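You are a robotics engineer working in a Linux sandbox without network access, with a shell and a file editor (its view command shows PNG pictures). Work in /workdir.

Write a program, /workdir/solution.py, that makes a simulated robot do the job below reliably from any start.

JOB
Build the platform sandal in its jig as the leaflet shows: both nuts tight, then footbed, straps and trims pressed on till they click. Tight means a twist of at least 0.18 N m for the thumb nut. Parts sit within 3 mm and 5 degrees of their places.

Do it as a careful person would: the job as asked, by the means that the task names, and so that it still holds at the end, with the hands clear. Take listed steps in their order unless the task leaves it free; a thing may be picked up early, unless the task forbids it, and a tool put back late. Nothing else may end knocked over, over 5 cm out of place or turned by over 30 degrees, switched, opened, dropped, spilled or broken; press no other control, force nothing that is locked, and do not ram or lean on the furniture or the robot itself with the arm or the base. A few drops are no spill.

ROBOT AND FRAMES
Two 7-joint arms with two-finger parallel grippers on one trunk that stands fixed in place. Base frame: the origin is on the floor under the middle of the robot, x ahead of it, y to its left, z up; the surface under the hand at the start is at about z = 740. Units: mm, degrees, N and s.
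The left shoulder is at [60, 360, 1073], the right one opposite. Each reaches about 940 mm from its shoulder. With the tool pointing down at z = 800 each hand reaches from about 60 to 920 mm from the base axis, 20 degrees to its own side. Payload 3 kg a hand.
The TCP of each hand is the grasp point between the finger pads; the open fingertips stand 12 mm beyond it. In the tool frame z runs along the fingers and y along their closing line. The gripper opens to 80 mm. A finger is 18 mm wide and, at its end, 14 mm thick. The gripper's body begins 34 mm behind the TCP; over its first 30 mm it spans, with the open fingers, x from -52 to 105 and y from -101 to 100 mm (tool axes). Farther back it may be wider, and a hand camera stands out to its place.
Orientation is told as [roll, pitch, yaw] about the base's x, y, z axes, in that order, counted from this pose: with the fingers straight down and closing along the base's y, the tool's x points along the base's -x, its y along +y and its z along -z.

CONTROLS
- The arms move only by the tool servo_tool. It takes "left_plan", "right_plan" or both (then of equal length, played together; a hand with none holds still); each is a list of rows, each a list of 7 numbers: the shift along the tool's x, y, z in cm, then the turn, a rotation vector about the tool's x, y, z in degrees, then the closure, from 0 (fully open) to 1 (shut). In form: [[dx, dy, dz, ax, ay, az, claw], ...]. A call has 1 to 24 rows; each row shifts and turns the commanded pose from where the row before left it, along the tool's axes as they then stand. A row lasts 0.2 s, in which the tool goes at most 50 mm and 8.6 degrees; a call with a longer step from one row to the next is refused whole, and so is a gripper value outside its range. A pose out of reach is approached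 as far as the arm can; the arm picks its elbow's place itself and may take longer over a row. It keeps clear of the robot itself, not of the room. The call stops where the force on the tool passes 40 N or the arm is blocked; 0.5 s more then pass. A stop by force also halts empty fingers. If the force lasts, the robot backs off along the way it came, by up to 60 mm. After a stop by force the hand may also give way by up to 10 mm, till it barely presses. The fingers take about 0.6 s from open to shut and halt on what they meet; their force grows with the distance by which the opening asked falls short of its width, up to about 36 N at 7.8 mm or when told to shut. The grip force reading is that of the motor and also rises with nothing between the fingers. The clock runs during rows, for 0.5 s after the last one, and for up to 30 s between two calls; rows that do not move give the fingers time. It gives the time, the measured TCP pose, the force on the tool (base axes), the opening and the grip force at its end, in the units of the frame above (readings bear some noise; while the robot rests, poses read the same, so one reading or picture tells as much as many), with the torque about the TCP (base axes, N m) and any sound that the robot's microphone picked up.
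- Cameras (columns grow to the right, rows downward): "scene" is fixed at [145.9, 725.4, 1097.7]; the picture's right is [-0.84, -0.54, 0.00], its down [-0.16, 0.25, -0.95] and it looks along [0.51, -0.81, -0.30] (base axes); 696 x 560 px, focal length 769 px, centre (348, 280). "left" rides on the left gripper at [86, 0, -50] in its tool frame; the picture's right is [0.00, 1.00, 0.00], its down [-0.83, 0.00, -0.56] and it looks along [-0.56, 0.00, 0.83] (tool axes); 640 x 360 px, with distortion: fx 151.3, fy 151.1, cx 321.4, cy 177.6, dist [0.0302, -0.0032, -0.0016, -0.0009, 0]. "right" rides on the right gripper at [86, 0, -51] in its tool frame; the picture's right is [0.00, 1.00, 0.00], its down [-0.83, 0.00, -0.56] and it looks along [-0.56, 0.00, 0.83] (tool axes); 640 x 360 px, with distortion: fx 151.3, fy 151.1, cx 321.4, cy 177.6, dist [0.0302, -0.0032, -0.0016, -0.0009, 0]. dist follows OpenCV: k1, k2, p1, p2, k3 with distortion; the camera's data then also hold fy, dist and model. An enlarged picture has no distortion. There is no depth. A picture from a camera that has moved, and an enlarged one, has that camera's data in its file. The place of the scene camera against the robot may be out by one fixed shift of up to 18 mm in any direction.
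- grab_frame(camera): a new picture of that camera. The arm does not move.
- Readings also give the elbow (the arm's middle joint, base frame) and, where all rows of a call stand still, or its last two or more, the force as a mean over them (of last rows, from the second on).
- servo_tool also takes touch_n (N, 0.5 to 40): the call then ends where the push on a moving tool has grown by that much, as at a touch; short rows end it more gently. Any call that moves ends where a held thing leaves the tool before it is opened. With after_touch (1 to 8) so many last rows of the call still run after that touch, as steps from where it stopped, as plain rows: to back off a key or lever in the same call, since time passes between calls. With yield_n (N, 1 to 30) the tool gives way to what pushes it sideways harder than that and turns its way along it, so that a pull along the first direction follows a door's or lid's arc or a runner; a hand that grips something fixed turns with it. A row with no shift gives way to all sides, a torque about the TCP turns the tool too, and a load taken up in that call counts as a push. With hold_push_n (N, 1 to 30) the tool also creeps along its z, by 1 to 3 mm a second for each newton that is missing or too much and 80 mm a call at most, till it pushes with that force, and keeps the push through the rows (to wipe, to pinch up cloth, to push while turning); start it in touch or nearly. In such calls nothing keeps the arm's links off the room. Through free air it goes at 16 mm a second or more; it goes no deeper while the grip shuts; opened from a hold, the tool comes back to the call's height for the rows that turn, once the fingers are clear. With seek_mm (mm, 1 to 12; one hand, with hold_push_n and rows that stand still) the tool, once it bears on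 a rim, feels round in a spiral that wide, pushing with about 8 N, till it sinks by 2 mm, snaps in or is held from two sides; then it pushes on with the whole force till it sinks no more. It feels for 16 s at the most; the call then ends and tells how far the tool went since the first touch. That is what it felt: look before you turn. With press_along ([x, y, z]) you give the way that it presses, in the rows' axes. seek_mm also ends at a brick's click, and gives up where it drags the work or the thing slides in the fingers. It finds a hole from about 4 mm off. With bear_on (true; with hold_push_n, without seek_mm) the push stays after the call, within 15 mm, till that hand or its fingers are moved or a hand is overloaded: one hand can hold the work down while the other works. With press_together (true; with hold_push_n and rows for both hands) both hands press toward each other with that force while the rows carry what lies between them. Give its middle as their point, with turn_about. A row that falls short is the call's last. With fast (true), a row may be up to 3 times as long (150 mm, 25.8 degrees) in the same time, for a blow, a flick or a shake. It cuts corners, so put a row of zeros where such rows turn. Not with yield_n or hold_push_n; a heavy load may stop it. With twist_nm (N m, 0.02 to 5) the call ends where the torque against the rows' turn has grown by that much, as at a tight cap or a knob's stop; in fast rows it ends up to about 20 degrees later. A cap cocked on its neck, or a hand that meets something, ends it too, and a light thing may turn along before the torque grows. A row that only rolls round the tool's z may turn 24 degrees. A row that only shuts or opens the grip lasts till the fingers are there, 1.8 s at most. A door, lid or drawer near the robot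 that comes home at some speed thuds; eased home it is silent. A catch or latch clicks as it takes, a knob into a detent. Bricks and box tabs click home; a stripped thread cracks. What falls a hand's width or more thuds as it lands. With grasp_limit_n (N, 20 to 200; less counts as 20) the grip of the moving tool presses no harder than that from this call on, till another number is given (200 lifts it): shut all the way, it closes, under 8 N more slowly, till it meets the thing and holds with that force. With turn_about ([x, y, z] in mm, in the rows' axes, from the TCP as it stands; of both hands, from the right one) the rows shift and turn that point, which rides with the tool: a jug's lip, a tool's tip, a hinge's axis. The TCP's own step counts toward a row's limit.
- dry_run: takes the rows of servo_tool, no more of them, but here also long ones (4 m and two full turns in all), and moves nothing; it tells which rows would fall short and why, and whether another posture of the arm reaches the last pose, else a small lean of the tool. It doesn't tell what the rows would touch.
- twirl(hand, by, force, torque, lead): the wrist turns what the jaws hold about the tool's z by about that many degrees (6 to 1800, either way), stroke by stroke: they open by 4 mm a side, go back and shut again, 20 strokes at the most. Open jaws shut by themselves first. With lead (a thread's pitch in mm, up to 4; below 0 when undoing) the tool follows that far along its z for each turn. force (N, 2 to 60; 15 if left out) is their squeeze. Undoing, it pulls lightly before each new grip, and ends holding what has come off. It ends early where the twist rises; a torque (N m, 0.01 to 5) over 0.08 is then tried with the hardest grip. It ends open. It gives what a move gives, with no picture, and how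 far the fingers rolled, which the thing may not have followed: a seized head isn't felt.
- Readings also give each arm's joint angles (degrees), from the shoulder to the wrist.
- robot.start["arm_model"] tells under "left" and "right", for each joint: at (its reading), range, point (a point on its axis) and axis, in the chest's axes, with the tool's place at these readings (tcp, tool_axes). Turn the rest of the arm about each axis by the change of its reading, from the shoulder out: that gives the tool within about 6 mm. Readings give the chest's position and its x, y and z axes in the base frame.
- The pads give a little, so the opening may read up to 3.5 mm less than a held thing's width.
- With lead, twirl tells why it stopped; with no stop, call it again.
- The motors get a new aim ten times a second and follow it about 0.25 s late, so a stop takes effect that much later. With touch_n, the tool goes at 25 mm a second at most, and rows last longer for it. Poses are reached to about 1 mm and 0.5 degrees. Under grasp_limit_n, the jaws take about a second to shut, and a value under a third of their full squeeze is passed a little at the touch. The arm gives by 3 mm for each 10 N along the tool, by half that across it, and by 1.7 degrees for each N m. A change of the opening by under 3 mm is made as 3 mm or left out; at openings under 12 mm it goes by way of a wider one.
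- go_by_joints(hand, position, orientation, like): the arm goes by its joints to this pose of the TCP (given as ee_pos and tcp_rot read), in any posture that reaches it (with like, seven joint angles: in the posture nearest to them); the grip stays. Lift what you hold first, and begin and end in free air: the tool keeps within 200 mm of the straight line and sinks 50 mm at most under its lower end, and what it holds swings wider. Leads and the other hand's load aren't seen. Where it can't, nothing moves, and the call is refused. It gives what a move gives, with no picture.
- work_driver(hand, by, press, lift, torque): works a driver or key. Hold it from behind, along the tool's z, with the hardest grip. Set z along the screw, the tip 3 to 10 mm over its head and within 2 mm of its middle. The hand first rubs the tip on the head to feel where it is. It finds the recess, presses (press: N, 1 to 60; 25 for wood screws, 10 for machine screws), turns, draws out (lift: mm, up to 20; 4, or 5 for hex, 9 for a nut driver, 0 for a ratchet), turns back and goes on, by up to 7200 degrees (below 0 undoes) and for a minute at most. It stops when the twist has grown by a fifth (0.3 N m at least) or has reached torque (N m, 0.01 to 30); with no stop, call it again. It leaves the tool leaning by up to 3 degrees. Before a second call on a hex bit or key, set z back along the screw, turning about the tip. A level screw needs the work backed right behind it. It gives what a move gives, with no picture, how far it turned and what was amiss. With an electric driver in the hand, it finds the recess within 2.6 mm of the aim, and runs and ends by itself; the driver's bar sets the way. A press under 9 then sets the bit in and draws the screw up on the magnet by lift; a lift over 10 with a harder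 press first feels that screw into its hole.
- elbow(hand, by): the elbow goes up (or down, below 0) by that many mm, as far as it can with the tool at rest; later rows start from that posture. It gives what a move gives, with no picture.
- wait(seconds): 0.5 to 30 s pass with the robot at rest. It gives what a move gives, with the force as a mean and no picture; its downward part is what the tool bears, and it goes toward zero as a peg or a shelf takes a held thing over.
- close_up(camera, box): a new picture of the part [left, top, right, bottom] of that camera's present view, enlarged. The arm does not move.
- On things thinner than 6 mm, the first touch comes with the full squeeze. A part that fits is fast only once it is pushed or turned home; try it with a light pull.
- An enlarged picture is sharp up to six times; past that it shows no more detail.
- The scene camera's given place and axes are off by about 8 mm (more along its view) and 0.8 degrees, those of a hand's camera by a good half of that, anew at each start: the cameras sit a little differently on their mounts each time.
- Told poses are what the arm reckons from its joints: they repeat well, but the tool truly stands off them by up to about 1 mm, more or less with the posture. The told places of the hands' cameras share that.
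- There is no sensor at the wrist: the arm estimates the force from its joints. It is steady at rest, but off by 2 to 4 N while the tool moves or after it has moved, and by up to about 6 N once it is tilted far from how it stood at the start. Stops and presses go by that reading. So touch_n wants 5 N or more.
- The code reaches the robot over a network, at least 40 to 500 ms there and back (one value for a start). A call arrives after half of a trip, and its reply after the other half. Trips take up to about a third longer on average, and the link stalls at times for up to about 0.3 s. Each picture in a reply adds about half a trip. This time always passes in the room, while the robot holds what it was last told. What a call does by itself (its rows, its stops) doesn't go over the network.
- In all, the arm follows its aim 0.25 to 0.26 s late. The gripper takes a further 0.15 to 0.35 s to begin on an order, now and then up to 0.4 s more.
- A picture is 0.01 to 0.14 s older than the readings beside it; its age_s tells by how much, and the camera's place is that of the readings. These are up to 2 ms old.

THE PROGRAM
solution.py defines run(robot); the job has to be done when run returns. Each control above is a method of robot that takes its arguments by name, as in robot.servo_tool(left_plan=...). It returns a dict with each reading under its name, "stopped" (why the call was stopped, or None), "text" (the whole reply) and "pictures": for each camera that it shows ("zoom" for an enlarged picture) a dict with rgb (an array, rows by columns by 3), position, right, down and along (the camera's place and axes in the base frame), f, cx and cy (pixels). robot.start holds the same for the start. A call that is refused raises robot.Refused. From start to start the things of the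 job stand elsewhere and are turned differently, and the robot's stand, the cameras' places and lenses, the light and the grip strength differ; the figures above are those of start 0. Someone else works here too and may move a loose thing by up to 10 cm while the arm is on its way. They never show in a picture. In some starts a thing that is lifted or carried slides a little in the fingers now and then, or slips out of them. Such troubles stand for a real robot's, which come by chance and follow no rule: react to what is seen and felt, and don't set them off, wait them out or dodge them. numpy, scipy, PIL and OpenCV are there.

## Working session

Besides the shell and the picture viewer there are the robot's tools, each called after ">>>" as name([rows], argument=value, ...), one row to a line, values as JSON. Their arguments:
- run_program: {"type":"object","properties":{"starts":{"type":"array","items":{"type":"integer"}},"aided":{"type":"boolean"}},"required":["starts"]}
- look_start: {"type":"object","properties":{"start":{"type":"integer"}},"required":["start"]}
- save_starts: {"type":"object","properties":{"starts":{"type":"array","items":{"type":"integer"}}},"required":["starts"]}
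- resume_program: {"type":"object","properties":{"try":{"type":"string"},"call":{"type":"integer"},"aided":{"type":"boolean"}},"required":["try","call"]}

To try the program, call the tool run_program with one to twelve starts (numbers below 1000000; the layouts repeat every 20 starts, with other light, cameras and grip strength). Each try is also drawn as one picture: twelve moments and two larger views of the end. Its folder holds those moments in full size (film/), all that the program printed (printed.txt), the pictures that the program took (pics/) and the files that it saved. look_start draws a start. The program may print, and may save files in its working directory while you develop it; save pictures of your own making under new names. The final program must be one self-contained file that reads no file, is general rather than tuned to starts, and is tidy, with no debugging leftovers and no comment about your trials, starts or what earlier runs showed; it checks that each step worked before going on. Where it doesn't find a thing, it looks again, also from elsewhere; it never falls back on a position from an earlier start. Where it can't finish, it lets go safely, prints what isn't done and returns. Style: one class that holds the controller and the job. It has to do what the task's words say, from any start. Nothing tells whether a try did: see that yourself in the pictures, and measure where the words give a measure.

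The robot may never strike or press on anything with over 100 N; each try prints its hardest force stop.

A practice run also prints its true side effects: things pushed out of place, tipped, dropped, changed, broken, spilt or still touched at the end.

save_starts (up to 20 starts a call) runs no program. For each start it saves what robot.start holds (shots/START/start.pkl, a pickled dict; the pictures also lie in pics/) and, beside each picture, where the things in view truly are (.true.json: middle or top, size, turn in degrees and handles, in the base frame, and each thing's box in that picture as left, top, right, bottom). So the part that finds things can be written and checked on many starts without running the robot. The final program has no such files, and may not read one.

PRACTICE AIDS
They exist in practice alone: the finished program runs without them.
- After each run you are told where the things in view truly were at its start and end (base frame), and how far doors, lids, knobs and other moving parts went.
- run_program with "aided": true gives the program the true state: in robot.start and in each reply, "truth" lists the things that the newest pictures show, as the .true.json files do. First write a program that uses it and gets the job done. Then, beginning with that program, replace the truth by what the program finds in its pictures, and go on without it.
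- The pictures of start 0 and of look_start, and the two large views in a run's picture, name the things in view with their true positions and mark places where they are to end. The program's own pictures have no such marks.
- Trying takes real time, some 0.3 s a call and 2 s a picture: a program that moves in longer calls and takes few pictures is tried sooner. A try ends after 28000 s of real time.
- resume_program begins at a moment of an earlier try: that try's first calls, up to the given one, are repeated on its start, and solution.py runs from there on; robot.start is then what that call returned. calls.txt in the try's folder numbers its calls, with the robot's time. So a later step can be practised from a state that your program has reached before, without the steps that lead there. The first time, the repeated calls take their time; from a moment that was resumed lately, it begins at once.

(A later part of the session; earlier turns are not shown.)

>>> run_program(starts=[32,33,34,36,37,38,39,29,27,20,23,22], aided=true)

```text
start 32: the program ran to its end; ended at 1123 s after 579 calls; force stops 0; side effects: none; picture: runs/023_start32/film.png
truly, at the start (base frame, mm): platform layer middle [655.0, 210.0, 756.0], turned 0.0 degrees; platform layer middle [655.0, -260.0, 756.0], turned 0.0 degrees; platform layer middle [655.0, -370.0, 756.0], turned 0.0 degrees; platform layer middle [655.0, 100.0, 756.0], turned 0.0 degrees; platform layer middle [705.0, 333.0, 756.0], turned -3.0 degrees; thumb nut middle [652.0, 11.0, 755.0], turned 30.0 degrees; thumb nut middle [666.0, -162.0, 755.0], turned -94.0 degrees; sandal footbed middle [655.0, -480.0, 758.0], turned 0.0 degrees; toe strap middle [767.0, 25.0, 763.0], turned 110.0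 degrees; instep strap middle [737.0, -125.0, 763.0], turned -110.0 degrees; daisy trim middle [690.0, -52.0, 758.0], turned 90.0 degrees; strap button middle [648.0, -105.0, 757.0], turned -76.0 degrees; sandal outsole middle [580.0, -80.0, 789.0], turned -90.0 degrees; napkin middle [641.0, 511.0, 756.0], its own corners [[777.0, 509.0, 741.0], [677.0, 469.0, 742.0], [551.0, 572.0, 741.0], [657.0, 633.0, 741.0]], 31% lying open; sandal project board middle [655.0, -80.0, 748.0], turned -90.0 degrees
truly, at the end (base frame, mm): platform layer middle [580.0, -80.0, 788.0], turned -91.0 degrees; platform layer middle [580.0, -80.0, 776.0], turned -91.0 degrees; platform layer middle [580.0, -80.0, 764.0], turned -91.0 degrees; platform layer middle [581.0, -79.0, 800.0], turned -91.0 degrees; platform layer middle [580.0, -79.0, 812.0], turned -91.0 degrees; thumb nut middle [580.0, -102.0, 823.0], turned -168.0 degrees; thumb nut middle [581.0, 2.0, 823.0], turned -85.0 degrees; sandal footbed middle [580.0, -80.0, 827.0], turned -91.0 degrees; toe strap middle [579.0, -140.0, 854.0], turned -91.0 degrees; instep strap middle [581.0, -50.0, 867.0], turned 89.0 degrees; daisy trim middle [579.0, -140.0, 886.0], turned -92.0 degrees; strap button middle [581.0, -50.0, 911.0], turned 43.0 degrees; napkin middle [641.0, 511.0, 756.0], its own corners [[777.0, 509.0, 741.0], [677.0, 469.0, 742.0], [551.0, 572.0, 741.0], [657.0, 633.0, 741.0]], 31% lying open; blue t-shirt middle [679.0, -695.0, 776.0], its own corners (two of the hem, then the upper outer ends) [[675.0, -616.0, 745.0], [683.0, -688.0, 745.0], [581.0, -744.0, 745.0], [756.0, -640.0, 745.0]], the middle of its top edge [656.0, -779.0, 749.0], 20% lying open; laundry tub middle [670.0, -692.0, 785.0], turned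 0.0 degrees
The sandal is built.
calls 579 clock 1122.9 real 1795 cpu 84

start 33: the program ran to its end; ended at 1643 s after 1153 calls; force stops 0; side effects: none; picture: runs/023_start33/film.png
truly, at the start (base frame, mm): platform layer middle [655.0, 260.0, 756.0], turned 0.0 degrees; platform layer middle [655.0, -210.0, 756.0], turned 0.0 degrees; platform layer middle [655.0, -320.0, 756.0], turned 0.0 degrees; platform layer middle [655.0, 150.0, 756.0], turned 0.0 degrees; platform layer middle [675.0, 387.0, 756.0], turned -171.0 degrees; thumb nut middle [661.0, 69.0, 755.0], turned -66.0 degrees; thumb nut middle [676.0, -139.0, 755.0], turned 109.0 degrees; sandal footbed middle [615.0, -423.0, 758.0], turned 179.0 degrees; toe strap middle [791.0, 23.0, 763.0], turned 6.0 degrees; instep strap middle [755.0, -116.0, 763.0], turned 23.0 degrees; daisy trim middle [690.0, -2.0, 758.0], turned 90.0 degrees; strap button middle [660.0, -68.0, 757.0], turned -179.0 degrees; sandal outsole middle [580.0, -30.0, 789.0], turned -90.0 degrees; sandal project board middle [655.0, -30.0, 748.0], turned -90.0 degrees; sandal leaflet middle [929.0, -35.0, 873.0], turned -91.0 degrees; napkin middle [640.0, 561.0, 756.0], its own corners [[776.0, 560.0, 741.0], [677.0, 520.0, 742.0], [550.0, 622.0, 741.0], [656.0, 683.0, 741.0]], 31% lying open
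truly, at the end (base frame, mm): platform layer middle [579.0, -31.0, 764.0], turned -91.0 degrees; platform layer middle [580.0, -30.0, 776.0], turned -91.0 degrees; platform layer middle [580.0, -30.0, 788.0], turned -91.0 degrees; platform layer middle [580.0, -30.0, 800.0], turned -91.0 degrees; platform layer middle [580.0, -30.0, 812.0], turned -90.0 degrees; thumb nut middle [575.0, -130.0, 823.0], turned -177.0 degrees; thumb nut middle [580.0, -52.0, 823.0], turned 148.0 degrees; sandal footbed middle [615.0, -423.0, 758.0], turned 179.0 degrees; toe strap middle [791.0, 23.0, 763.0], turned 6.0 degrees; instep strap middle [755.0, -116.0, 763.0], turned 54.0 degrees; daisy trim middle [690.0, -2.0, 758.0], turned 90.0 degrees; strap button middle [655.0, -244.0, 757.0], turned 90.0 degrees; napkin middle [640.0, 561.0, 756.0], its own corners [[776.0, 560.0, 741.0], [677.0, 520.0, 742.0], [550.0, 622.0, 741.0], [656.0, 683.0, 741.0]], 31% lying open; blue t-shirt middle [680.0, -645.0, 776.0], its own corners (two of the hem, then the upper outer ends) [[675.0, -566.0, 745.0], [683.0, -638.0, 745.0], [581.0, -694.0, 745.0], [756.0, -590.0, 745.0]], the middle of its top edge [657.0, -729.0, 749.0], 20% lying open; laundry tub middle [670.0, -642.0, 785.0], turned 0.0 degrees
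Step 1: the blue layer has slid too far in the fingers.
Step 4: the left arm did not get through (stopped in row 3 (left hand): the held thing left the tool; the commanded pose is now the measured one).
Step 6: the nut is not where it was.
Step 6: the right arm did not get through (stopped in row 6 (right hand): the held thing left the tool; the commanded pose is now the measured one).
Step 7: no nut was found.
Step 7: no nut was found.
Step 7: no nut was found.
Step 7: no nut was found.
Step 7: no nut was found.
Step 7: no nut was found.
Not fitted: nut, footbed, toe strap, instep strap, daisy, button.
calls 1153 clock 1642.8 real 2128 cpu 257

start 34: the program ran to its end; ended at 1319 s after 655 calls; force stops 0; side effects: none; picture: runs/023_start34/film.png
truly, at the start (base frame, mm): platform layer middle [655.0, 210.0, 756.0], turned 0.0 degrees; platform layer middle [655.0, -260.0, 756.0], turned 0.0 degrees; platform layer middle [655.0, -370.0, 756.0], turned 0.0 degrees; platform layer middle [655.0, 100.0, 756.0], turned 0.0 degrees; platform layer middle [655.0, 320.0, 756.0], turned 0.0 degrees; thumb nut middle [667.0, 19.0, 755.0], turned -124.0 degrees; thumb nut middle [690.0, -170.0, 755.0], turned 90.0 degrees; sandal footbed middle [636.0, -484.0, 758.0], turned -175.0 degrees; toe strap middle [763.0, -22.0, 778.0], turned 0.0 degrees; instep strap middle [769.0, -117.0, 763.0], turned -40.0 degrees; daisy trim middle [663.0, -59.0, 758.0], turned -24.0 degrees; strap button middle [666.0, -128.0, 757.0], turned 7.0 degrees; sandal outsole middle [580.0, -80.0, 789.0], turned -90.0 degrees; sandal project board middle [655.0, -80.0, 748.0], turned -90.0 degrees; napkin middle [640.0, 511.0, 756.0], its own corners [[776.0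, 510.0, 741.0], [677.0, 470.0, 742.0], [550.0, 572.0, 741.0], [656.0, 633.0, 741.0]], 31% lying open; sandal leaflet middle [925.0, -80.0, 873.0], turned -90.0 degrees
truly, at the end (base frame, mm): platform layer middle [581.0, -79.0, 788.0], turned -91.0 degrees; platform layer middle [581.0, -79.0, 776.0], turned -90.0 degrees; platform layer middle [580.0, -79.0, 764.0], turned -90.0 degrees; platform layer middle [580.0, -79.0, 800.0], turned -91.0 degrees; platform layer middle [580.0, -79.0, 812.0], turned -91.0 degrees; thumb nut middle [580.0, -102.0, 823.0], turned 105.0 degrees; thumb nut middle [581.0, 2.0, 823.0], turned 12.0 degrees; sandal footbed middle [580.0, -80.0, 827.0], turned -91.0 degrees; toe strap middle [580.0, -140.0, 854.0], turned -91.0 degrees; instep strap middle [656.0, 134.0, 763.0], turned -96.0 degrees; daisy trim middle [565.0, -292.0, 758.0], turned 46.0 degrees; strap button middle [655.0, -296.0, 757.0], turned -112.0 degrees; napkin middle [640.0, 511.0, 756.0], its own corners [[776.0, 510.0, 741.0], [677.0, 470.0, 742.0], [550.0, 572.0, 741.0], [656.0, 633.0, 741.0]], 31% lying open; blue t-shirt middle [680.0, -695.0, 776.0], its own corners (two of the hem, then the upper outer ends) [[675.0, -616.0, 745.0], [683.0, -688.0, 745.0], [581.0, -744.0, 745.0], [756.0, -640.0, 745.0]], the middle of its top edge [657.0, -779.0, 749.0], 20% lying open; laundry tub middle [670.0, -692.0, 785.0], turned 0.0 degrees
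Step 10: the left arm did not get through (out of reach).
Step 10: the left arm did not get through (out of reach).
Step 10: the left arm did not get through (out of reach).
Step 10: the left arm did not get through (out of reach).
Step 10: the left arm did not get through (out of reach).
Step 10: the left arm did not get through (out of reach).
Not fitted: instep strap, daisy, button.
calls 655 clock 1318.7 real 1900 cpu 91

start 36: the program ran to its end; ended at 1140 s after 564 calls; force stops 0; side effects: none; picture: runs/023_start36/film.png
truly, at the start (base frame, mm): platform layer middle [655.0, 260.0, 756.0], turned 0.0 degrees; platform layer middle [655.0, -210.0, 756.0], turned 0.0 degrees; platform layer middle [655.0, -320.0, 756.0], turned 0.0 degrees; platform layer middle [655.0, 150.0, 756.0], turned 0.0 degrees; platform layer middle [655.0, 370.0, 756.0], turned 0.0 degrees; thumb nut middle [690.0, 60.0, 755.0], turned 90.0 degrees; thumb nut middle [699.0, -129.0, 755.0], turned 161.0 degrees; sandal footbed middle [655.0, -430.0, 758.0], turned 0.0 degrees; toe strap middle [777.0, 48.0, 763.0], turned -161.0 degrees; instep strap middle [763.0, -88.0, 791.0], turned 0.0 degrees; daisy trim middle [679.0, 8.0, 758.0], turned 178.0 degrees; strap button middle [694.0, -84.0, 757.0], turned -85.0 degrees; sandal outsole middle [580.0, -30.0, 789.0], turned -90.0 degrees; sandal project board middle [655.0, -30.0, 748.0], turned -90.0 degrees; sandal leaflet middle [925.0, -30.0, 873.0], turned -90.0 degrees; napkin middle [641.0, 561.0, 756.0], its own corners [[777.0, 559.0, 741.0], [677.0, 519.0, 742.0], [551.0, 622.0, 741.0], [657.0, 683.0, 741.0]], 31% lying open
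truly, at the end (base frame, mm): platform layer middle [581.0, -30.0, 788.0], turned -90.0 degrees; platform layer middle [582.0, -30.0, 776.0], turned -90.0 degrees; platform layer middle [582.0, -31.0, 764.0], turned -90.0 degrees; platform layer middle [582.0, -30.0, 800.0], turned -90.0 degrees; platform layer middle [582.0, -31.0, 812.0], turned -90.0 degrees; thumb nut middle [581.0, -52.0, 823.0], turned 110.0 degrees; thumb nut middle [581.0, 52.0, 823.0], turned 32.0 degrees; sandal footbed middle [581.0, -30.0, 827.0], turned -91.0 degrees; toe strap middle [580.0, -90.0, 854.0], turned -91.0 degrees; instep strap middle [581.0, 0.0, 867.0], turned 89.0 degrees; daisy trim middle [580.0, -90.0, 886.0], turned -1.0 degrees; strap button middle [581.0, 0.0, 911.0], turned -146.0 degrees; napkin middle [641.0, 561.0, 756.0], its own corners [[777.0, 559.0, 741.0], [677.0, 519.0, 742.0], [551.0, 622.0, 741.0], [657.0, 683.0, 741.0]], 31% lying open; blue t-shirt middle [679.0, -645.0, 776.0], its own corners (two of the hem, then the upper outer ends) [[675.0, -566.0, 745.0], [683.0, -638.0, 745.0], [581.0, -694.0, 745.0], [756.0, -590.0, 745.0]], the middle of its top edge [656.0, -729.0, 749.0], 20% lying open; laundry tub middle [670.0, -642.0, 785.0], turned 0.0 degrees
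The sandal is built.
calls 564 clock 1139.9 real 1817 cpu 56

start 37: the program ran to its end; ended at 1203 s after 606 calls; force stops 0; side effects: none; picture: runs/023_start37/film.png
truly, at the start (base frame, mm): platform layer middle [755.0, 210.0, 756.0], turned 0.0 degrees; platform layer middle [755.0, -260.0, 756.0], turned 0.0 degrees; platform layer middle [755.0, -370.0, 756.0], turned 0.0 degrees; platform layer middle [755.0, 100.0, 756.0], turned 0.0 degrees; platform layer middle [696.0, 341.0, 756.0], turned 177.0 degrees; thumb nut middle [754.0, 27.0, 755.0], turned 51.0 degrees; thumb nut middle [771.0, -187.0, 755.0], turned -175.0 degrees; sandal footbed middle [755.0, -480.0, 758.0], turned 0.0 degrees; toe strap middle [847.0, -38.0, 763.0], turned 134.0 degrees; instep strap middle [834.0, -135.0, 763.0], turned 150.0 degrees; daisy trim middle [774.0, -42.0, 758.0], turned -100.0 degrees; strap button middle [777.0, -137.0, 757.0], turned -179.0 degrees; sandal outsole middle [680.0, -80.0, 789.0], turned -90.0 degrees
truly, at the end (base frame, mm): platform layer middle [681.0, -80.0, 788.0], turned -90.0 degrees; platform layer middle [682.0, -80.0, 776.0], turned -90.0 degrees; platform layer middle [682.0, -81.0, 764.0], turned -90.0 degrees; platform layer middle [682.0, -81.0, 800.0], turned -90.0 degrees; platform layer middle [682.0, -80.0, 812.0], turned -89.0 degrees; thumb nut middle [681.0, 2.0, 823.0], turned 159.0 degrees; thumb nut middle [681.0, -102.0, 823.0], turned 63.0 degrees; sandal footbed middle [681.0, -80.0, 827.0], turned -90.0 degrees; toe strap middle [847.0, -39.0, 763.0], turned 155.0 degrees; instep strap middle [835.0, -135.0, 763.0], turned 159.0 degrees; daisy trim middle [666.0, 135.0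, 758.0], turned 133.0 degrees; strap button middle [665.0, -294.0, 757.0], turned 61.0 degrees; napkin middle [740.0, 511.0, 756.0], its own corners [[876.0, 510.0, 741.0], [777.0, 470.0, 742.0], [650.0, 572.0, 741.0], [756.0, 633.0, 741.0]], 31% lying open; blue t-shirt middle [780.0, -695.0, 776.0], its own corners (two of the hem, then the upper outer ends) [[775.0, -616.0, 745.0], [783.0, -688.0, 745.0], [681.0, -744.0, 745.0], [856.0, -640.0, 745.0]], the middle of its top edge [757.0, -779.0, 749.0], 20% lying open; laundry tub middle [770.0, -692.0, 785.0], turned 0.0 degrees
Step 3: the blue layer is not where it was.
Step 9: no hand can take the toe strap where it lies.
Step 9: no hand can take the toe strap where it lies.
Step 9: no hand can take the toe strap where it lies.
Step 9: no hand can take the toe strap where it lies.
Step 9: no hand can take the toe strap where it lies.
Step 9: no hand can take the toe strap where it lies.
Not fitted: toe strap, instep strap, daisy, button.
calls 606 clock 1202.5 real 1800 cpu 114

start 38: the program ran to its end; ended at 1036 s after 542 calls; force stops 0; side effects: none; picture: runs/023_start38/film.png
truly, at the start (base frame, mm): platform layer middle [705.0, 110.0, 756.0], turned 0.0 degrees; platform layer middle [705.0, -360.0, 756.0], turned 0.0 degrees; platform layer middle [705.0, -470.0, 756.0], turned 0.0 degrees; platform layer middle [705.0, 0.0, 756.0], turned 0.0 degrees; platform layer middle [705.0, 220.0, 756.0], turned 0.0 degrees; thumb nut middle [740.0, -90.0, 755.0], turned 90.0 degrees; thumb nut middle [740.0, -270.0, 755.0], turned 90.0 degrees; sandal footbed middle [705.0, -580.0, 758.0], turned 0.0 degrees; toe strap middle [801.0, -112.0, 763.0], turned 51.0 degrees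; instep strap middle [801.0, -182.0, 763.0], turned -4.0 degrees; daisy trim middle [721.0, -141.0, 758.0], turned 67.0 degrees; strap button middle [740.0, -208.0, 757.0], turned 90.0 degrees; sandal outsole middle [630.0, -180.0, 789.0], turned -90.0 degrees; napkin middle [690.0, 411.0, 756.0], its own corners [[826.0, 410.0, 741.0], [727.0, 370.0, 742.0], [600.0, 472.0, 741.0], [706.0, 533.0, 741.0]], 31% lying open; sandal project board middle [705.0, -180.0, 748.0], turned -90.0 degrees
truly, at the end (base frame, mm): platform layer middle [631.0, -180.0, 764.0], turned -90.0 degrees; platform layer middle [631.0, -180.0, 776.0], turned -90.0 degrees; platform layer middle [631.0, -181.0, 788.0], turned -91.0 degrees; platform layer middle [630.0, -181.0, 800.0], turned -91.0 degrees; platform layer middle [630.0, -181.0, 812.0], turned -91.0 degrees; thumb nut middle [631.0, -98.0, 823.0], turned -56.0 degrees; thumb nut middle [630.0, -202.0, 823.0], turned 20.0 degrees; sandal footbed middle [630.0, -180.0, 827.0], turned -91.0 degrees; toe strap middle [629.0, -240.0, 854.0], turned -92.0 degrees; instep strap middle [631.0, -150.0, 867.0], turned 88.0 degrees; daisy trim middle [629.0, -240.0, 886.0], turned 179.0 degrees; strap button middle [631.0, -150.0, 911.0], turned 14.0 degrees; napkin middle [690.0, 411.0, 756.0], its own corners [[826.0, 410.0, 741.0], [727.0, 370.0, 742.0], [600.0, 472.0, 741.0], [706.0, 533.0, 741.0]], 31% lying open; blue t-shirt middle [730.0, -795.0, 776.0], its own corners (two of the hem, then the upper outer ends) [[725.0, -716.0, 745.0], [733.0, -788.0, 745.0], [631.0, -844.0, 745.0], [806.0, -740.0, 745.0]], the middle of its top edge [707.0, -879.0, 749.0], 20% lying open; laundry tub middle [720.0, -792.0, 785.0], turned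 0.0 degrees
The sandal is built.
calls 542 clock 1036.3 real 1785 cpu 48

start 39: the program ran to its end; ended at 1167 s after 558 calls; force stops 1, the hardest at 40 N; side effects: none; picture: runs/023_start39/film.png
truly, at the start (base frame, mm): platform layer middle [655.0, 160.0, 756.0], turned 0.0 degrees; platform layer middle [655.0, -310.0, 756.0], turned 0.0 degrees; platform layer middle [655.0, -420.0, 756.0], turned 0.0 degrees; platform layer middle [655.0, 50.0, 756.0], turned 0.0 degrees; platform layer middle [655.0, 270.0, 756.0], turned 0.0 degrees; thumb nut middle [690.0, -40.0, 755.0], turned 90.0 degrees; thumb nut middle [690.0, -220.0, 755.0], turned 90.0 degrees; sandal footbed middle [622.0, -557.0, 758.0], turned 1.0 degrees; toe strap middle [770.0, -28.0, 763.0], turned 96.0 degrees; instep strap middle [755.0, -90.0, 763.0], turned -59.0 degrees; daisy trim middle [690.0, -102.0, 758.0], turned 90.0 degrees; strap button middle [651.0, -172.0, 757.0], turned 12.0 degrees; sandal outsole middle [580.0, -130.0, 789.0], turned -90.0 degrees; sandal project board middle [655.0, -130.0, 748.0], turned -90.0 degrees; napkin middle [640.0, 461.0, 756.0], its own corners [[776.0, 460.0, 741.0], [677.0, 420.0, 742.0], [550.0, 522.0, 741.0], [656.0, 583.0, 741.0]], 31% lying open; sandal leaflet middle [929.0, -118.0, 873.0], turned -92.0 degrees
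truly, at the end (base frame, mm): platform layer middle [579.0, -131.0, 788.0], turned -90.0 degrees; platform layer middle [580.0, -131.0, 776.0], turned -90.0 degrees; platform layer middle [580.0, -130.0, 764.0], turned -90.0 degrees; platform layer middle [579.0, -131.0, 800.0], turned -90.0 degrees; platform layer middle [579.0, -131.0, 812.0], turned -90.0 degrees; thumb nut middle [580.0, -48.0, 823.0], turned -5.0 degrees; thumb nut middle [580.0, -152.0, 823.0], turned 3.0 degrees; sandal footbed middle [580.0, -130.0, 827.0], turned -90.0 degrees; toe strap middle [579.0, -190.0, 854.0], turned -90.0 degrees; instep strap middle [580.0, -100.0, 867.0], turned 89.0 degrees; daisy trim middle [579.0, -190.0, 886.0], turned -91.0 degrees; strap button middle [580.0, -100.0, 911.0], turned -62.0 degrees; napkin middle [640.0, 461.0, 756.0], its own corners [[776.0, 460.0, 741.0], [677.0, 420.0, 742.0], [550.0, 522.0, 741.0], [656.0, 583.0, 741.0]], 31% lying open; blue t-shirt middle [680.0, -745.0, 776.0], its own corners (two of the hem, then the upper outer ends) [[675.0, -666.0, 745.0], [683.0, -738.0, 745.0], [581.0, -794.0, 745.0], [756.0, -690.0, 745.0]], the middle of its top edge [657.0, -829.0, 749.0], 20% lying open; laundry tub middle [670.0, -742.0, 785.0], turned 0.0 degrees
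Step 3: the blue layer is not where it was.
The sandal is built.
calls 558 clock 1167.1 real 1857 cpu 87

start 29: the program ran to its end; ended at 1996 s after 1085 calls; force stops 0; side effects: none; picture: runs/023_start29/film.png
truly, at the start (base frame, mm): platform layer middle [655.0, 160.0, 756.0], turned 0.0 degrees; platform layer middle [655.0, -310.0, 756.0], turned 0.0 degrees; platform layer middle [695.0, -423.0, 756.0], turned 178.0 degrees; platform layer middle [655.0, 50.0, 756.0], turned 0.0 degrees; platform layer middle [592.0, 307.0, 756.0], turned 167.0 degrees; thumb nut middle [653.0, -50.0, 755.0], turned 30.0 degrees; thumb nut middle [660.0, -228.0, 755.0], turned 59.0 degrees; sandal footbed middle [655.0, -530.0, 758.0], turned 0.0 degrees; toe strap middle [763.0, -72.0, 778.0], turned 0.0 degrees; instep strap middle [803.0, -168.0, 761.0], turned -22.0 degrees; daisy trim middle [673.0, -110.0, 758.0], turned -4.0 degrees; strap button middle [690.0, -158.0, 757.0], turned 90.0 degrees; sandal outsole middle [580.0, -130.0, 789.0], turned -90.0 degrees; sandal project board middle [655.0, -130.0, 748.0], turned -90.0 degrees
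truly, at the end (base frame, mm): platform layer middle [581.0, -130.0, 788.0], turned -90.0 degrees; platform layer middle [581.0, -130.0, 776.0], turned -90.0 degrees; platform layer middle [581.0, -130.0, 764.0], turned -90.0 degrees; platform layer middle [581.0, -130.0, 800.0], turned -90.0 degrees; platform layer middle [581.0, -130.0, 812.0], turned -90.0 degrees; thumb nut middle [581.0, -152.0, 823.0], turned 40.0 degrees; thumb nut middle [581.0, -48.0, 823.0], turned 159.0 degrees; sandal footbed middle [581.0, -130.0, 827.0], turned -90.0 degrees; toe strap middle [581.0, -190.0, 854.0], turned -90.0 degrees; instep strap middle [803.0, -168.0, 761.0], turned -23.0 degrees; daisy trim middle [673.0, -110.0, 758.0], turned -4.0 degrees; strap button middle [690.0, -158.0, 757.0], turned 90.0 degrees; napkin middle [640.0, 461.0, 756.0], its own corners [[776.0, 460.0, 741.0], [677.0, 420.0, 742.0], [550.0, 522.0, 741.0], [656.0, 583.0, 741.0]], 31% lying open; blue t-shirt middle [680.0, -745.0, 776.0], its own corners (two of the hem, then the upper outer ends) [[675.0, -666.0, 745.0], [683.0, -738.0, 745.0], [581.0, -794.0, 745.0], [756.0, -690.0, 745.0]], the middle of its top edge [657.0, -829.0, 749.0], 20% lying open; laundry tub middle [670.0, -742.0, 785.0], turned 0.0 degrees
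Step 1: the blue layer is not where it was.
Step 9: the fingers missed the instep strap.
Step 10: no hand can take the instep strap where it lies.
Step 10: no hand can take the instep strap where it lies.
Step 10: no hand can take the instep strap where it lies.
Step 10: no hand can take the instep strap where it lies.
Step 10: no hand can take the instep strap where it lies.
Step 10: no hand can take the instep strap where it lies.
Not fitted: instep strap, daisy, button.
calls 1085 clock 1996.0 real 2488 cpu 200

start 27: the program ran to its end; ended at 1165 s after 612 calls; force stops 0; side effects: none; picture: runs/023_start27/film.png
truly, at the start (base frame, mm): platform layer middle [655.0, 110.0, 756.0], turned 0.0 degrees; platform layer middle [655.0, -360.0, 756.0], turned 0.0 degrees; platform layer middle [655.0, -470.0, 756.0], turned 0.0 degrees; platform layer middle [655.0, 0.0, 756.0], turned 0.0 degrees; platform layer middle [655.0, 220.0, 756.0], turned 0.0 degrees; thumb nut middle [672.0, -96.0, 755.0], turned -116.0 degrees; thumb nut middle [690.0, -270.0, 755.0], turned 90.0 degrees; sandal footbed middle [655.0, -580.0, 758.0], turned 0.0 degrees; toe strap middle [763.0, -122.0, 778.0], turned 0.0 degrees; instep strap middle [756.0, -219.0, 763.0], turned 142.0 degrees; daisy trim middle [690.0, -152.0, 758.0], turned 90.0 degrees; strap button middle [669.0, -208.0, 757.0], turned 60.0 degrees; sandal outsole middle [580.0, -180.0, 789.0], turned -90.0 degrees; sandal project board middle [655.0, -180.0, 748.0], turned -90.0 degrees; sandal leaflet middle [921.0, -184.0, 873.0], turned -90.0 degrees
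truly, at the end (base frame, mm): platform layer middle [580.0, -180.0, 788.0], turned -90.0 degrees; platform layer middle [581.0, -180.0, 800.0], turned -90.0 degrees; platform layer middle [581.0, -179.0, 764.0], turned -90.0 degrees; platform layer middle [581.0, -180.0, 776.0], turned -90.0 degrees; platform layer middle [580.0, -180.0, 812.0], turned -90.0 degrees; thumb nut middle [580.0, -202.0, 823.0], turned 141.0 degrees; thumb nut middle [580.0, -98.0, 823.0], turned -155.0 degrees; sandal footbed middle [580.0, -180.0, 827.0], turned -91.0 degrees; toe strap middle [579.0, -240.0, 854.0], turned 89.0 degrees; instep strap middle [581.0, -150.0, 867.0], turned 89.0 degrees; daisy trim middle [579.0, -240.0, 886.0], turned -91.0 degrees; strap button middle [581.0, -150.0, 911.0], turned -80.0 degrees; napkin middle [640.0, 411.0, 756.0], its own corners [[776.0, 410.0, 741.0], [677.0, 370.0, 742.0], [550.0, 472.0, 741.0], [656.0, 533.0, 741.0]], 31% lying open; blue t-shirt middle [680.0, -795.0, 776.0], its own corners (two of the hem, then the upper outer ends) [[675.0, -716.0, 745.0], [683.0, -788.0, 745.0], [581.0, -844.0, 745.0], [756.0, -740.0, 745.0]], the middle of its top edge [657.0, -879.0, 749.0], 20% lying open; laundry tub middle [670.0, -792.0, 785.0], turned 0.0 degrees
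Step 4: the button is not where it was.
The sandal is built.
calls 612 clock 1165.0 real 1889 cpu 133

start 20: the program ran to its end; ended at 1390 s after 773 calls; force stops 1, the hardest at 40 N; side effects: none; picture: runs/023_start20/film.png
truly, at the start (base frame, mm): platform layer middle [655.0, 210.0, 756.0], turned 0.0 degrees; platform layer middle [655.0, -260.0, 756.0], turned 0.0 degrees; platform layer middle [655.0, -370.0, 756.0], turned 0.0 degrees; platform layer middle [655.0, 100.0, 756.0], turned 0.0 degrees; platform layer middle [655.0, 320.0, 756.0], turned 0.0 degrees; thumb nut middle [690.0, 10.0, 755.0], turned 90.0 degrees; thumb nut middle [690.0, -170.0, 755.0], turned 90.0 degrees; sandal footbed middle [655.0, -480.0, 758.0], turned 0.0 degrees; toe strap middle [796.0, -20.0, 763.0], turned -24.0 degrees; instep strap middle [773.0, -100.0, 763.0], turned -179.0 degrees; daisy trim middle [690.0, -52.0, 758.0], turned 90.0 degrees; strap button middle [646.0, -154.0, 757.0], turned 84.0 degrees; sandal outsole middle [580.0, -80.0, 789.0], turned -90.0 degrees; sandal project board middle [655.0, -80.0, 748.0], turned -90.0 degrees; napkin middle [640.0, 511.0, 756.0], its own corners [[776.0, 510.0, 741.0], [677.0, 470.0, 742.0], [550.0, 572.0, 741.0], [656.0, 633.0, 741.0]], 31% lying open; sandal leaflet middle [925.0, -80.0, 873.0], turned -90.0 degrees
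truly, at the end (base frame, mm): platform layer middle [580.0, -80.0, 788.0], turned -90.0 degrees; platform layer middle [581.0, -80.0, 776.0], turned -90.0 degrees; platform layer middle [580.0, -80.0, 764.0], turned -90.0 degrees; platform layer middle [581.0, -80.0, 800.0], turned -90.0 degrees; platform layer middle [580.0, -80.0, 812.0], turned -90.0 degrees; thumb nut middle [580.0, 2.0, 823.0], turned -177.0 degrees; thumb nut middle [580.0, -102.0, 823.0], turned 18.0 degrees; sandal footbed middle [580.0, -80.0, 827.0], turned -90.0 degrees; toe strap middle [580.0, -140.0, 854.0], turned -90.0 degrees; instep strap middle [580.0, -50.0, 867.0], turned 90.0 degrees; daisy trim middle [580.0, -140.0, 886.0], turned -45.0 degrees; strap button middle [580.0, -50.0, 911.0], turned 86.0 degrees; napkin middle [640.0, 511.0, 756.0], its own corners [[776.0, 510.0, 741.0], [677.0, 470.0, 742.0], [550.0, 572.0, 741.0], [656.0, 633.0, 741.0]], 31% lying open; blue t-shirt middle [680.0, -695.0, 776.0], its own corners (two of the hem, then the upper outer ends) [[675.0, -616.0, 745.0], [683.0, -688.0, 745.0], [581.0, -744.0, 745.0], [756.0, -640.0, 745.0]], the middle of its top edge [657.0, -779.0, 749.0], 20% lying open; laundry tub middle [670.0, -692.0, 785.0], turned 0.0 degrees
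Step 3: the left arm did not get through (stopped in row 4 (left hand): the held thing left the tool; the commanded pose is now the measured one).
Step 4: the left arm did not get through (stopped in row 5 (left hand): the held thing left the tool; the commanded pose is now the measured one).
Step 7: the left arm did not get through (stopped in row 5 (left hand): the held thing left the tool; the commanded pose is now the measured one).
Step 11: the daisy did not click home.
The sandal is built.
calls 773 clock 1390.3 real 2053 cpu 135

start 23: the program ran to its end; ended at 1042 s after 548 calls; force stops 0; side effects: none; picture: runs/023_start23/film.png
truly, at the start (base frame, mm): platform layer middle [655.0, 260.0, 756.0], turned 0.0 degrees; platform layer middle [655.0, -210.0, 756.0], turned 0.0 degrees; platform layer middle [655.0, -320.0, 756.0], turned 0.0 degrees; platform layer middle [655.0, 150.0, 756.0], turned 0.0 degrees; platform layer middle [655.0, 370.0, 756.0], turned 0.0 degrees; thumb nut middle [655.0, 56.0, 755.0], turned 175.0 degrees; thumb nut middle [690.0, -120.0, 755.0], turned 90.0 degrees; sandal footbed middle [655.0, -430.0, 758.0], turned 0.0 degrees; toe strap middle [756.0, 13.0, 763.0], turned 162.0 degrees; instep strap middle [763.0, -88.0, 791.0], turned 0.0 degrees; daisy trim middle [690.0, -2.0, 758.0], turned 90.0 degrees; strap button middle [648.0, -113.0, 757.0], turned -85.0 degrees; sandal outsole middle [580.0, -30.0, 789.0], turned -90.0 degrees; sandal project board middle [655.0, -30.0, 748.0], turned -90.0 degrees; napkin middle [641.0, 561.0, 756.0], its own corners [[777.0, 559.0, 741.0], [677.0, 519.0, 742.0], [551.0, 622.0, 741.0], [657.0, 683.0, 741.0]], 31% lying open
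truly, at the end (base frame, mm): platform layer middle [581.0, -31.0, 788.0], turned -90.0 degrees; platform layer middle [581.0, -30.0, 776.0], turned -91.0 degrees; platform layer middle [580.0, -30.0, 764.0], turned -91.0 degrees; platform layer middle [581.0, -31.0, 800.0], turned -91.0 degrees; platform layer middle [581.0, -31.0, 812.0], turned -91.0 degrees; thumb nut middle [581.0, 51.0, 823.0], turned 44.0 degrees; thumb nut middle [580.0, -53.0, 823.0], turned 139.0 degrees; sandal footbed middle [580.0, -31.0, 827.0], turned -91.0 degrees; toe strap middle [579.0, -91.0, 854.0], turned -91.0 degrees; instep strap middle [581.0, -1.0, 867.0], turned 89.0 degrees; daisy trim middle [579.0, -91.0, 886.0], turned -91.0 degrees; strap button middle [581.0, -1.0, 911.0], turned 46.0 degrees; napkin middle [641.0, 561.0, 756.0], its own corners [[777.0, 559.0, 741.0], [677.0, 519.0, 742.0], [551.0, 622.0, 741.0], [657.0, 683.0, 741.0]], 31% lying open; blue t-shirt middle [679.0, -645.0, 776.0], its own corners (two of the hem, then the upper outer ends) [[675.0, -566.0, 745.0], [683.0, -638.0, 745.0], [581.0, -694.0, 745.0], [756.0, -590.0, 745.0]], the middle of its top edge [656.0, -729.0, 749.0], 20% lying open; laundry tub middle [670.0, -642.0, 785.0], turned 0.0 degrees
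Step 8: the footbed is not where it was.
Step 10: no hand can take the instep strap where it lies.
The sandal is built.
calls 548 clock 1041.9 real 1602 cpu 80

start 22: the program ran to its end; ended at 1504 s after 996 calls; force stops 3, the hardest at 40 N; side effects: none; picture: runs/023_start22/film.png
truly, at the start (base frame, mm): platform layer middle [755.0, 160.0, 756.0], turned 0.0 degrees; platform layer middle [755.0, -310.0, 756.0], turned 0.0 degrees; platform layer middle [755.0, -420.0, 756.0], turned 0.0 degrees; platform layer middle [755.0, 50.0, 756.0], turned 0.0 degrees; platform layer middle [755.0, 270.0, 756.0], turned 0.0 degrees; thumb nut middle [790.0, -40.0, 755.0], turned 90.0 degrees; thumb nut middle [783.0, -230.0, 755.0], turned -93.0 degrees; sandal footbed middle [796.0, -529.0, 758.0], turned 174.0 degrees; toe strap middle [854.0, -155.0, 763.0], turned 146.0 degrees; instep strap middle [879.0, -205.0, 763.0], turned -29.0 degrees; daisy trim middle [790.0, -102.0, 758.0], turned 90.0 degrees; strap button middle [796.0, -188.0, 757.0], turned 176.0 degrees; sandal outsole middle [680.0, -130.0, 789.0], turned -90.0 degrees; sandal project board middle [755.0, -130.0, 748.0], turned -90.0 degrees; napkin middle [741.0, 461.0, 756.0], its own corners [[877.0, 459.0, 741.0], [777.0, 419.0, 742.0], [651.0, 522.0, 741.0], [757.0, 583.0, 741.0]], 31% lying open
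truly, at the end (base frame, mm): platform layer middle [680.0, -129.0, 788.0], turned -90.0 degrees; platform layer middle [680.0, -129.0, 776.0], turned -90.0 degrees; platform layer middle [680.0, -129.0, 764.0], turned -90.0 degrees; platform layer middle [680.0, -129.0, 800.0], turned -90.0 degrees; platform layer middle [680.0, -130.0, 812.0], turned -90.0 degrees; thumb nut middle [680.0, -47.0, 823.0], turned -38.0 degrees; thumb nut middle [680.0, -151.0, 823.0], turned 170.0 degrees; sandal footbed middle [680.0, -129.0, 827.0], turned -90.0 degrees; toe strap middle [680.0, -189.0, 854.0], turned -90.0 degrees; instep strap middle [680.0, -99.0, 867.0], turned 90.0 degrees; daisy trim middle [680.0, -189.0, 886.0], turned -91.0 degrees; strap button middle [680.0, -99.0, 911.0], turned 87.0 degrees; napkin middle [741.0, 461.0, 756.0], its own corners [[877.0, 459.0, 741.0], [777.0, 419.0, 742.0], [651.0, 522.0, 741.0], [757.0, 583.0, 741.0]], 31% lying open; blue t-shirt middle [779.0, -745.0, 776.0], its own corners (two of the hem, then the upper outer ends) [[775.0, -666.0, 745.0], [783.0, -738.0, 745.0], [681.0, -794.0, 745.0], [856.0, -690.0, 745.0]], the middle of its top edge [756.0, -829.0, 749.0], 20% lying open; laundry tub middle [770.0, -742.0, 785.0], turned 0.0 degrees
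Step 1: the blue layer has slid too far in the fingers.
Step 5: the left arm did not get through (stopped in row 1 (left hand): the force on the tool passed its limit at 40 N (the readings are from after the stop); the commanded pose is now the measured one).
Step 9: the toe strap would not go onto its seat.
The sandal is built.
calls 996 clock 1504.1 real 2489 cpu 85
```

```bash
cd /workdir/dev; cat > hops.py <<'E'
import glob,re,sys,numpy as np
rows={}
for d in sorted(sum([glob.glob(f'/workdir/runs/{r}_*') for r in sys.argv[1:]],[])):
    kind=None;cur=[]
    for l in open(d+'/notes.txt').read().split('\n')+['0 t0 STEP 99 end']:
        m=re.search(r'STEP \d+ (.*?) ?(AGAIN)?$',l)
        if m:
            if cur: rows.setdefault(kind,[]).append((d.split('start')[1],cur))
            kind=m.group(1);cur=[]
        m=re.search(r'hop (\d+) \[(.*?)\] \[(.*?)\] (\S+) (\w+)',l)
        if m: cur.append((np.array(m.group(3).split(),float),float(m.group(4)),m.group(5)=='True'))
for k,R in rows.items():
    print(k,len(R),'first-try',sum(len(c)==1 for s,c in R),'heights',sorted(c[-1][1] for s,c in R) if 'layer' not in k else '')
    for s,c in R:
        if len(c)>1: print('   ',s,len(c),' '.join(f'({p[0]:.1f},{p[1]:.1f}):{h}{"!" if k_ else ""}' for p,h,k_ in (c if len(c)<8 else c[:4]+c[-3:])))
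E
python hops.py 023
```

```text
blue layer 37 first-try 26 heights 
    20 2 (0.1,0.7):34.1 (0.2,-0.7):34.2
    22 5 (-0.3,0.5):44.6 (-0.1,-1.0):34.7 (-1.1,0.2):34.6 (2.1,0.9):45.4 (0.8,-1.3):34.5
    22 2 (0.6,-0.1):9.3 (-0.3,-0.9):11.6
    27 2 (0.6,-0.2):43.2 (0.6,-1.7):34.4
    27 2 (0.1,-0.2):11.0 (0.2,-0.5):9.9
    29 5 (-0.1,-0.3):33.3 (1.1,0.2):44.1 (1.7,-0.6):44.3 (3.8,0.9):45.4 (2.3,-1.6):34.2
    29 3 (-0.4,-0.2):10.7 (0.4,0.1):20.9 (-0.8,-0.3):10.8
    34 10 (-0.0,-0.4):45.4 (0.4,-0.1):46.2 (-0.5,-0.0):45.8 (0.8,1.1):45.8 (-1.3,-0.8):45.7 (1.1,1.6):45.7 (0.3,-1.8):34.0
    36 2 (0.2,0.9):45.7 (0.6,-0.2):34.1
    37 2 (0.4,-0.5):34.3 (0.2,-0.9):34.5
    38 3 (0.2,-1.1):45.3 (-0.3,0.3):34.2 (0.4,0.2):33.9
yellow layer 24 first-try 20 heights 
    27 3 (-0.1,-0.1):56.4 (-1.4,0.0):56.7 (0.2,0.3):45.7
    27 3 (0.1,0.4):32.6 (-0.7,0.4):32.1 (1.0,1.0):22.4
    34 2 (-0.0,0.3):32.6 (1.0,-0.8):21.8
    38 5 (-1.0,-0.0):56.5 (-1.2,0.2):56.4 (1.3,-0.5):56.8 (-1.3,-0.6):57.2 (-0.8,1.4):45.6
nut 23 first-try 15 heights [7.6, 7.8, 7.9, 7.9, 8.0, 8.1, 8.1, 8.3, 8.4, 8.4, 8.4, 8.5, 8.5, 8.8, 8.8, 8.8, 8.8, 8.9, 8.9, 9.0, 9.2, 9.3, 9.5]
    20 4 (0.3,0.2):11.5 (0.4,-0.1):11.7 (-1.3,-0.8):11.5 (1.4,0.2):9.2
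    23 2 (0.6,-0.4):10.5 (-0.4,1.1):8.0
    27 2 (-0.3,-0.2):10.7 (0.6,0.8):8.8
    34 3 (0.1,0.2):9.7 (-0.1,0.3):9.8 (0.7,-0.3):7.6
    34 5 (-0.3,-0.1):11.1 (-0.0,1.1):10.9 (0.2,-0.8):10.7 (-0.9,-0.1):10.7 (0.8,0.6):8.5
    36 10 (0.2,-0.3):10.6 (-0.1,0.8):10.4 (0.8,-1.2):10.5 (-1.2,1.0):10.5 (1.7,-1.0):10.5 (-2.1,0.3):10.8 (1.0,2.3):8.4
    37 2 (-0.1,-1.0):10.8 (0.5,1.2):8.1
    38 5 (0.3,-0.2):11.2 (0.0,0.4):11.2 (0.5,-0.7):11.0 (-0.8,0.6):11.0 (0.3,1.5):9.5
footbed 11 first-try 8 heights [0.7, 0.9, 0.9, 0.9, 0.9, 1.1, 1.1, 1.2, 1.2, 1.3, 1.8]
    20 2 (1.1,-0.8):8.9 (-1.1,0.3):1.1
    23 2 (0.8,-0.6):8.9 (-0.9,0.0):1.2
    39 2 (-0.7,-0.4):8.7 (-1.0,0.1):1.8
toe strap 11 first-try 7 heights [2.7, 2.8, 2.8, 2.8, 2.8, 2.9, 2.9, 3.0, 3.4, 3.5, 19.3]
    22 48 (-7.0,-0.0):10.5 (-11.9,0.1):16.7 (-12.7,-0.8):18.2 (-12.6,-1.4):17.8 (-15.6,-0.6):19.1 (-14.2,1.1):19.3 (-14.0,-2.4):19.3
    22 2 (-5.8,-0.0):9.9 (-2.0,-0.2):2.7
    38 2 (-6.9,-0.1):10.0 (-3.0,-0.0):3.4
    39 2 (-6.4,0.0):9.7 (-2.7,0.5):2.9
instep strap 8 first-try 3 heights [2.9, 3.2, 3.4, 3.7, 4.1, 4.2, 4.9, 5.6]
    20 2 (-7.4,0.1):11.0 (-2.7,-0.3):3.4
    32 2 (-7.4,0.3):11.7 (-3.1,-0.3):4.9
    36 7 (-2.9,-0.3):11.2 (-3.6,0.6):10.8 (-2.0,-0.3):11.1 (-3.2,-1.0):10.9 (-2.9,1.2):10.8 (-2.0,-1.2):10.9 (-2.7,0.5):3.7
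    38 3 (-6.9,-0.6):9.2 (-6.7,0.2):11.1 (-3.8,-0.1):4.1
    39 2 (-7.9,0.2):10.7 (-2.5,0.1):2.9
daisy 9 first-try 1 heights [0.1, 0.6, 0.6, 0.6, 0.7, 3.0, 3.1, 3.2, 3.3]
    20 10 (-0.9,0.2):4.5 (1.2,0.1):4.0 (-0.6,-0.9):4.5 (-1.2,0.9):4.5 (1.2,-1.4):4.4 (-2.1,0.1):4.1 (1.5,0.5):0.6
    22 23 (-0.5,0.3):4.4 (0.7,1.0):4.5 (-0.7,-1.1):4.4 (-0.4,0.9):4.2 (0.3,-1.5):4.3 (-2.1,0.4):4.2 (1.5,0.5):3.2
    23 5 (-0.3,0.2):4.1 (1.2,-0.0):3.5 (-1.1,-0.8):3.9 (-0.4,0.5):4.1 (1.2,-0.4):3.0
    27 5 (0.1,0.5):4.2 (0.1,0.5):4.1 (-0.7,-0.8):4.3 (-0.4,0.9):4.1 (2.0,-0.1):0.6
    32 31 (-0.1,0.3):4.7 (0.3,0.2):4.5 (0.2,-1.1):4.4 (-1.1,1.3):4.4 (0.2,-2.0):4.6 (-2.2,1.0):4.5 (2.2,-0.1):0.7
    36 10 (-0.4,0.0):4.3 (1.0,0.5):3.7 (-0.6,-0.9):4.2 (-0.6,0.9):4.1 (0.3,-1.8):4.1 (-2.0,0.6):4.3 (1.9,0.9):3.3
    38 5 (-0.5,0.6):4.0 (0.5,0.4):4.1 (-0.5,-1.5):4.0 (-0.5,0.7):4.0 (1.2,0.5):3.1
    39 10 (-0.3,-0.1):4.5 (1.1,0.5):3.5 (-0.6,-1.1):4.3 (-0.6,0.8):4.2 (-0.1,-1.2):4.0 (-1.7,-0.2):4.3 (1.9,0.7):0.6
button 8 first-try 4 heights [-0.1, 0.3, 0.6, 0.7, 0.8, 0.9, 1.2, 2.4]
    20 4 (-0.2,0.0):6.0 (0.9,-0.2):5.4 (-1.3,0.3):6.2 (1.4,0.3):1.2!
    27 8 (0.2,-0.9):5.1 (-0.0,0.4):5.1 (0.8,0.0):4.5 (-1.1,-0.9):5.3 (1.1,-1.6):5.1 (-1.7,0.7):5.2 (1.3,0.3):0.3!
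    36 6 (0.6,-0.4):4.8 (-0.8,0.2):5.6 (0.7,-0.7):4.3 (-0.8,-0.2):5.2 (0.9,0.7):5.4 (1.0,-0.6):2.4
    38 2 (-0.1,-0.2):4.6 (0.2,0.5):0.9!
```

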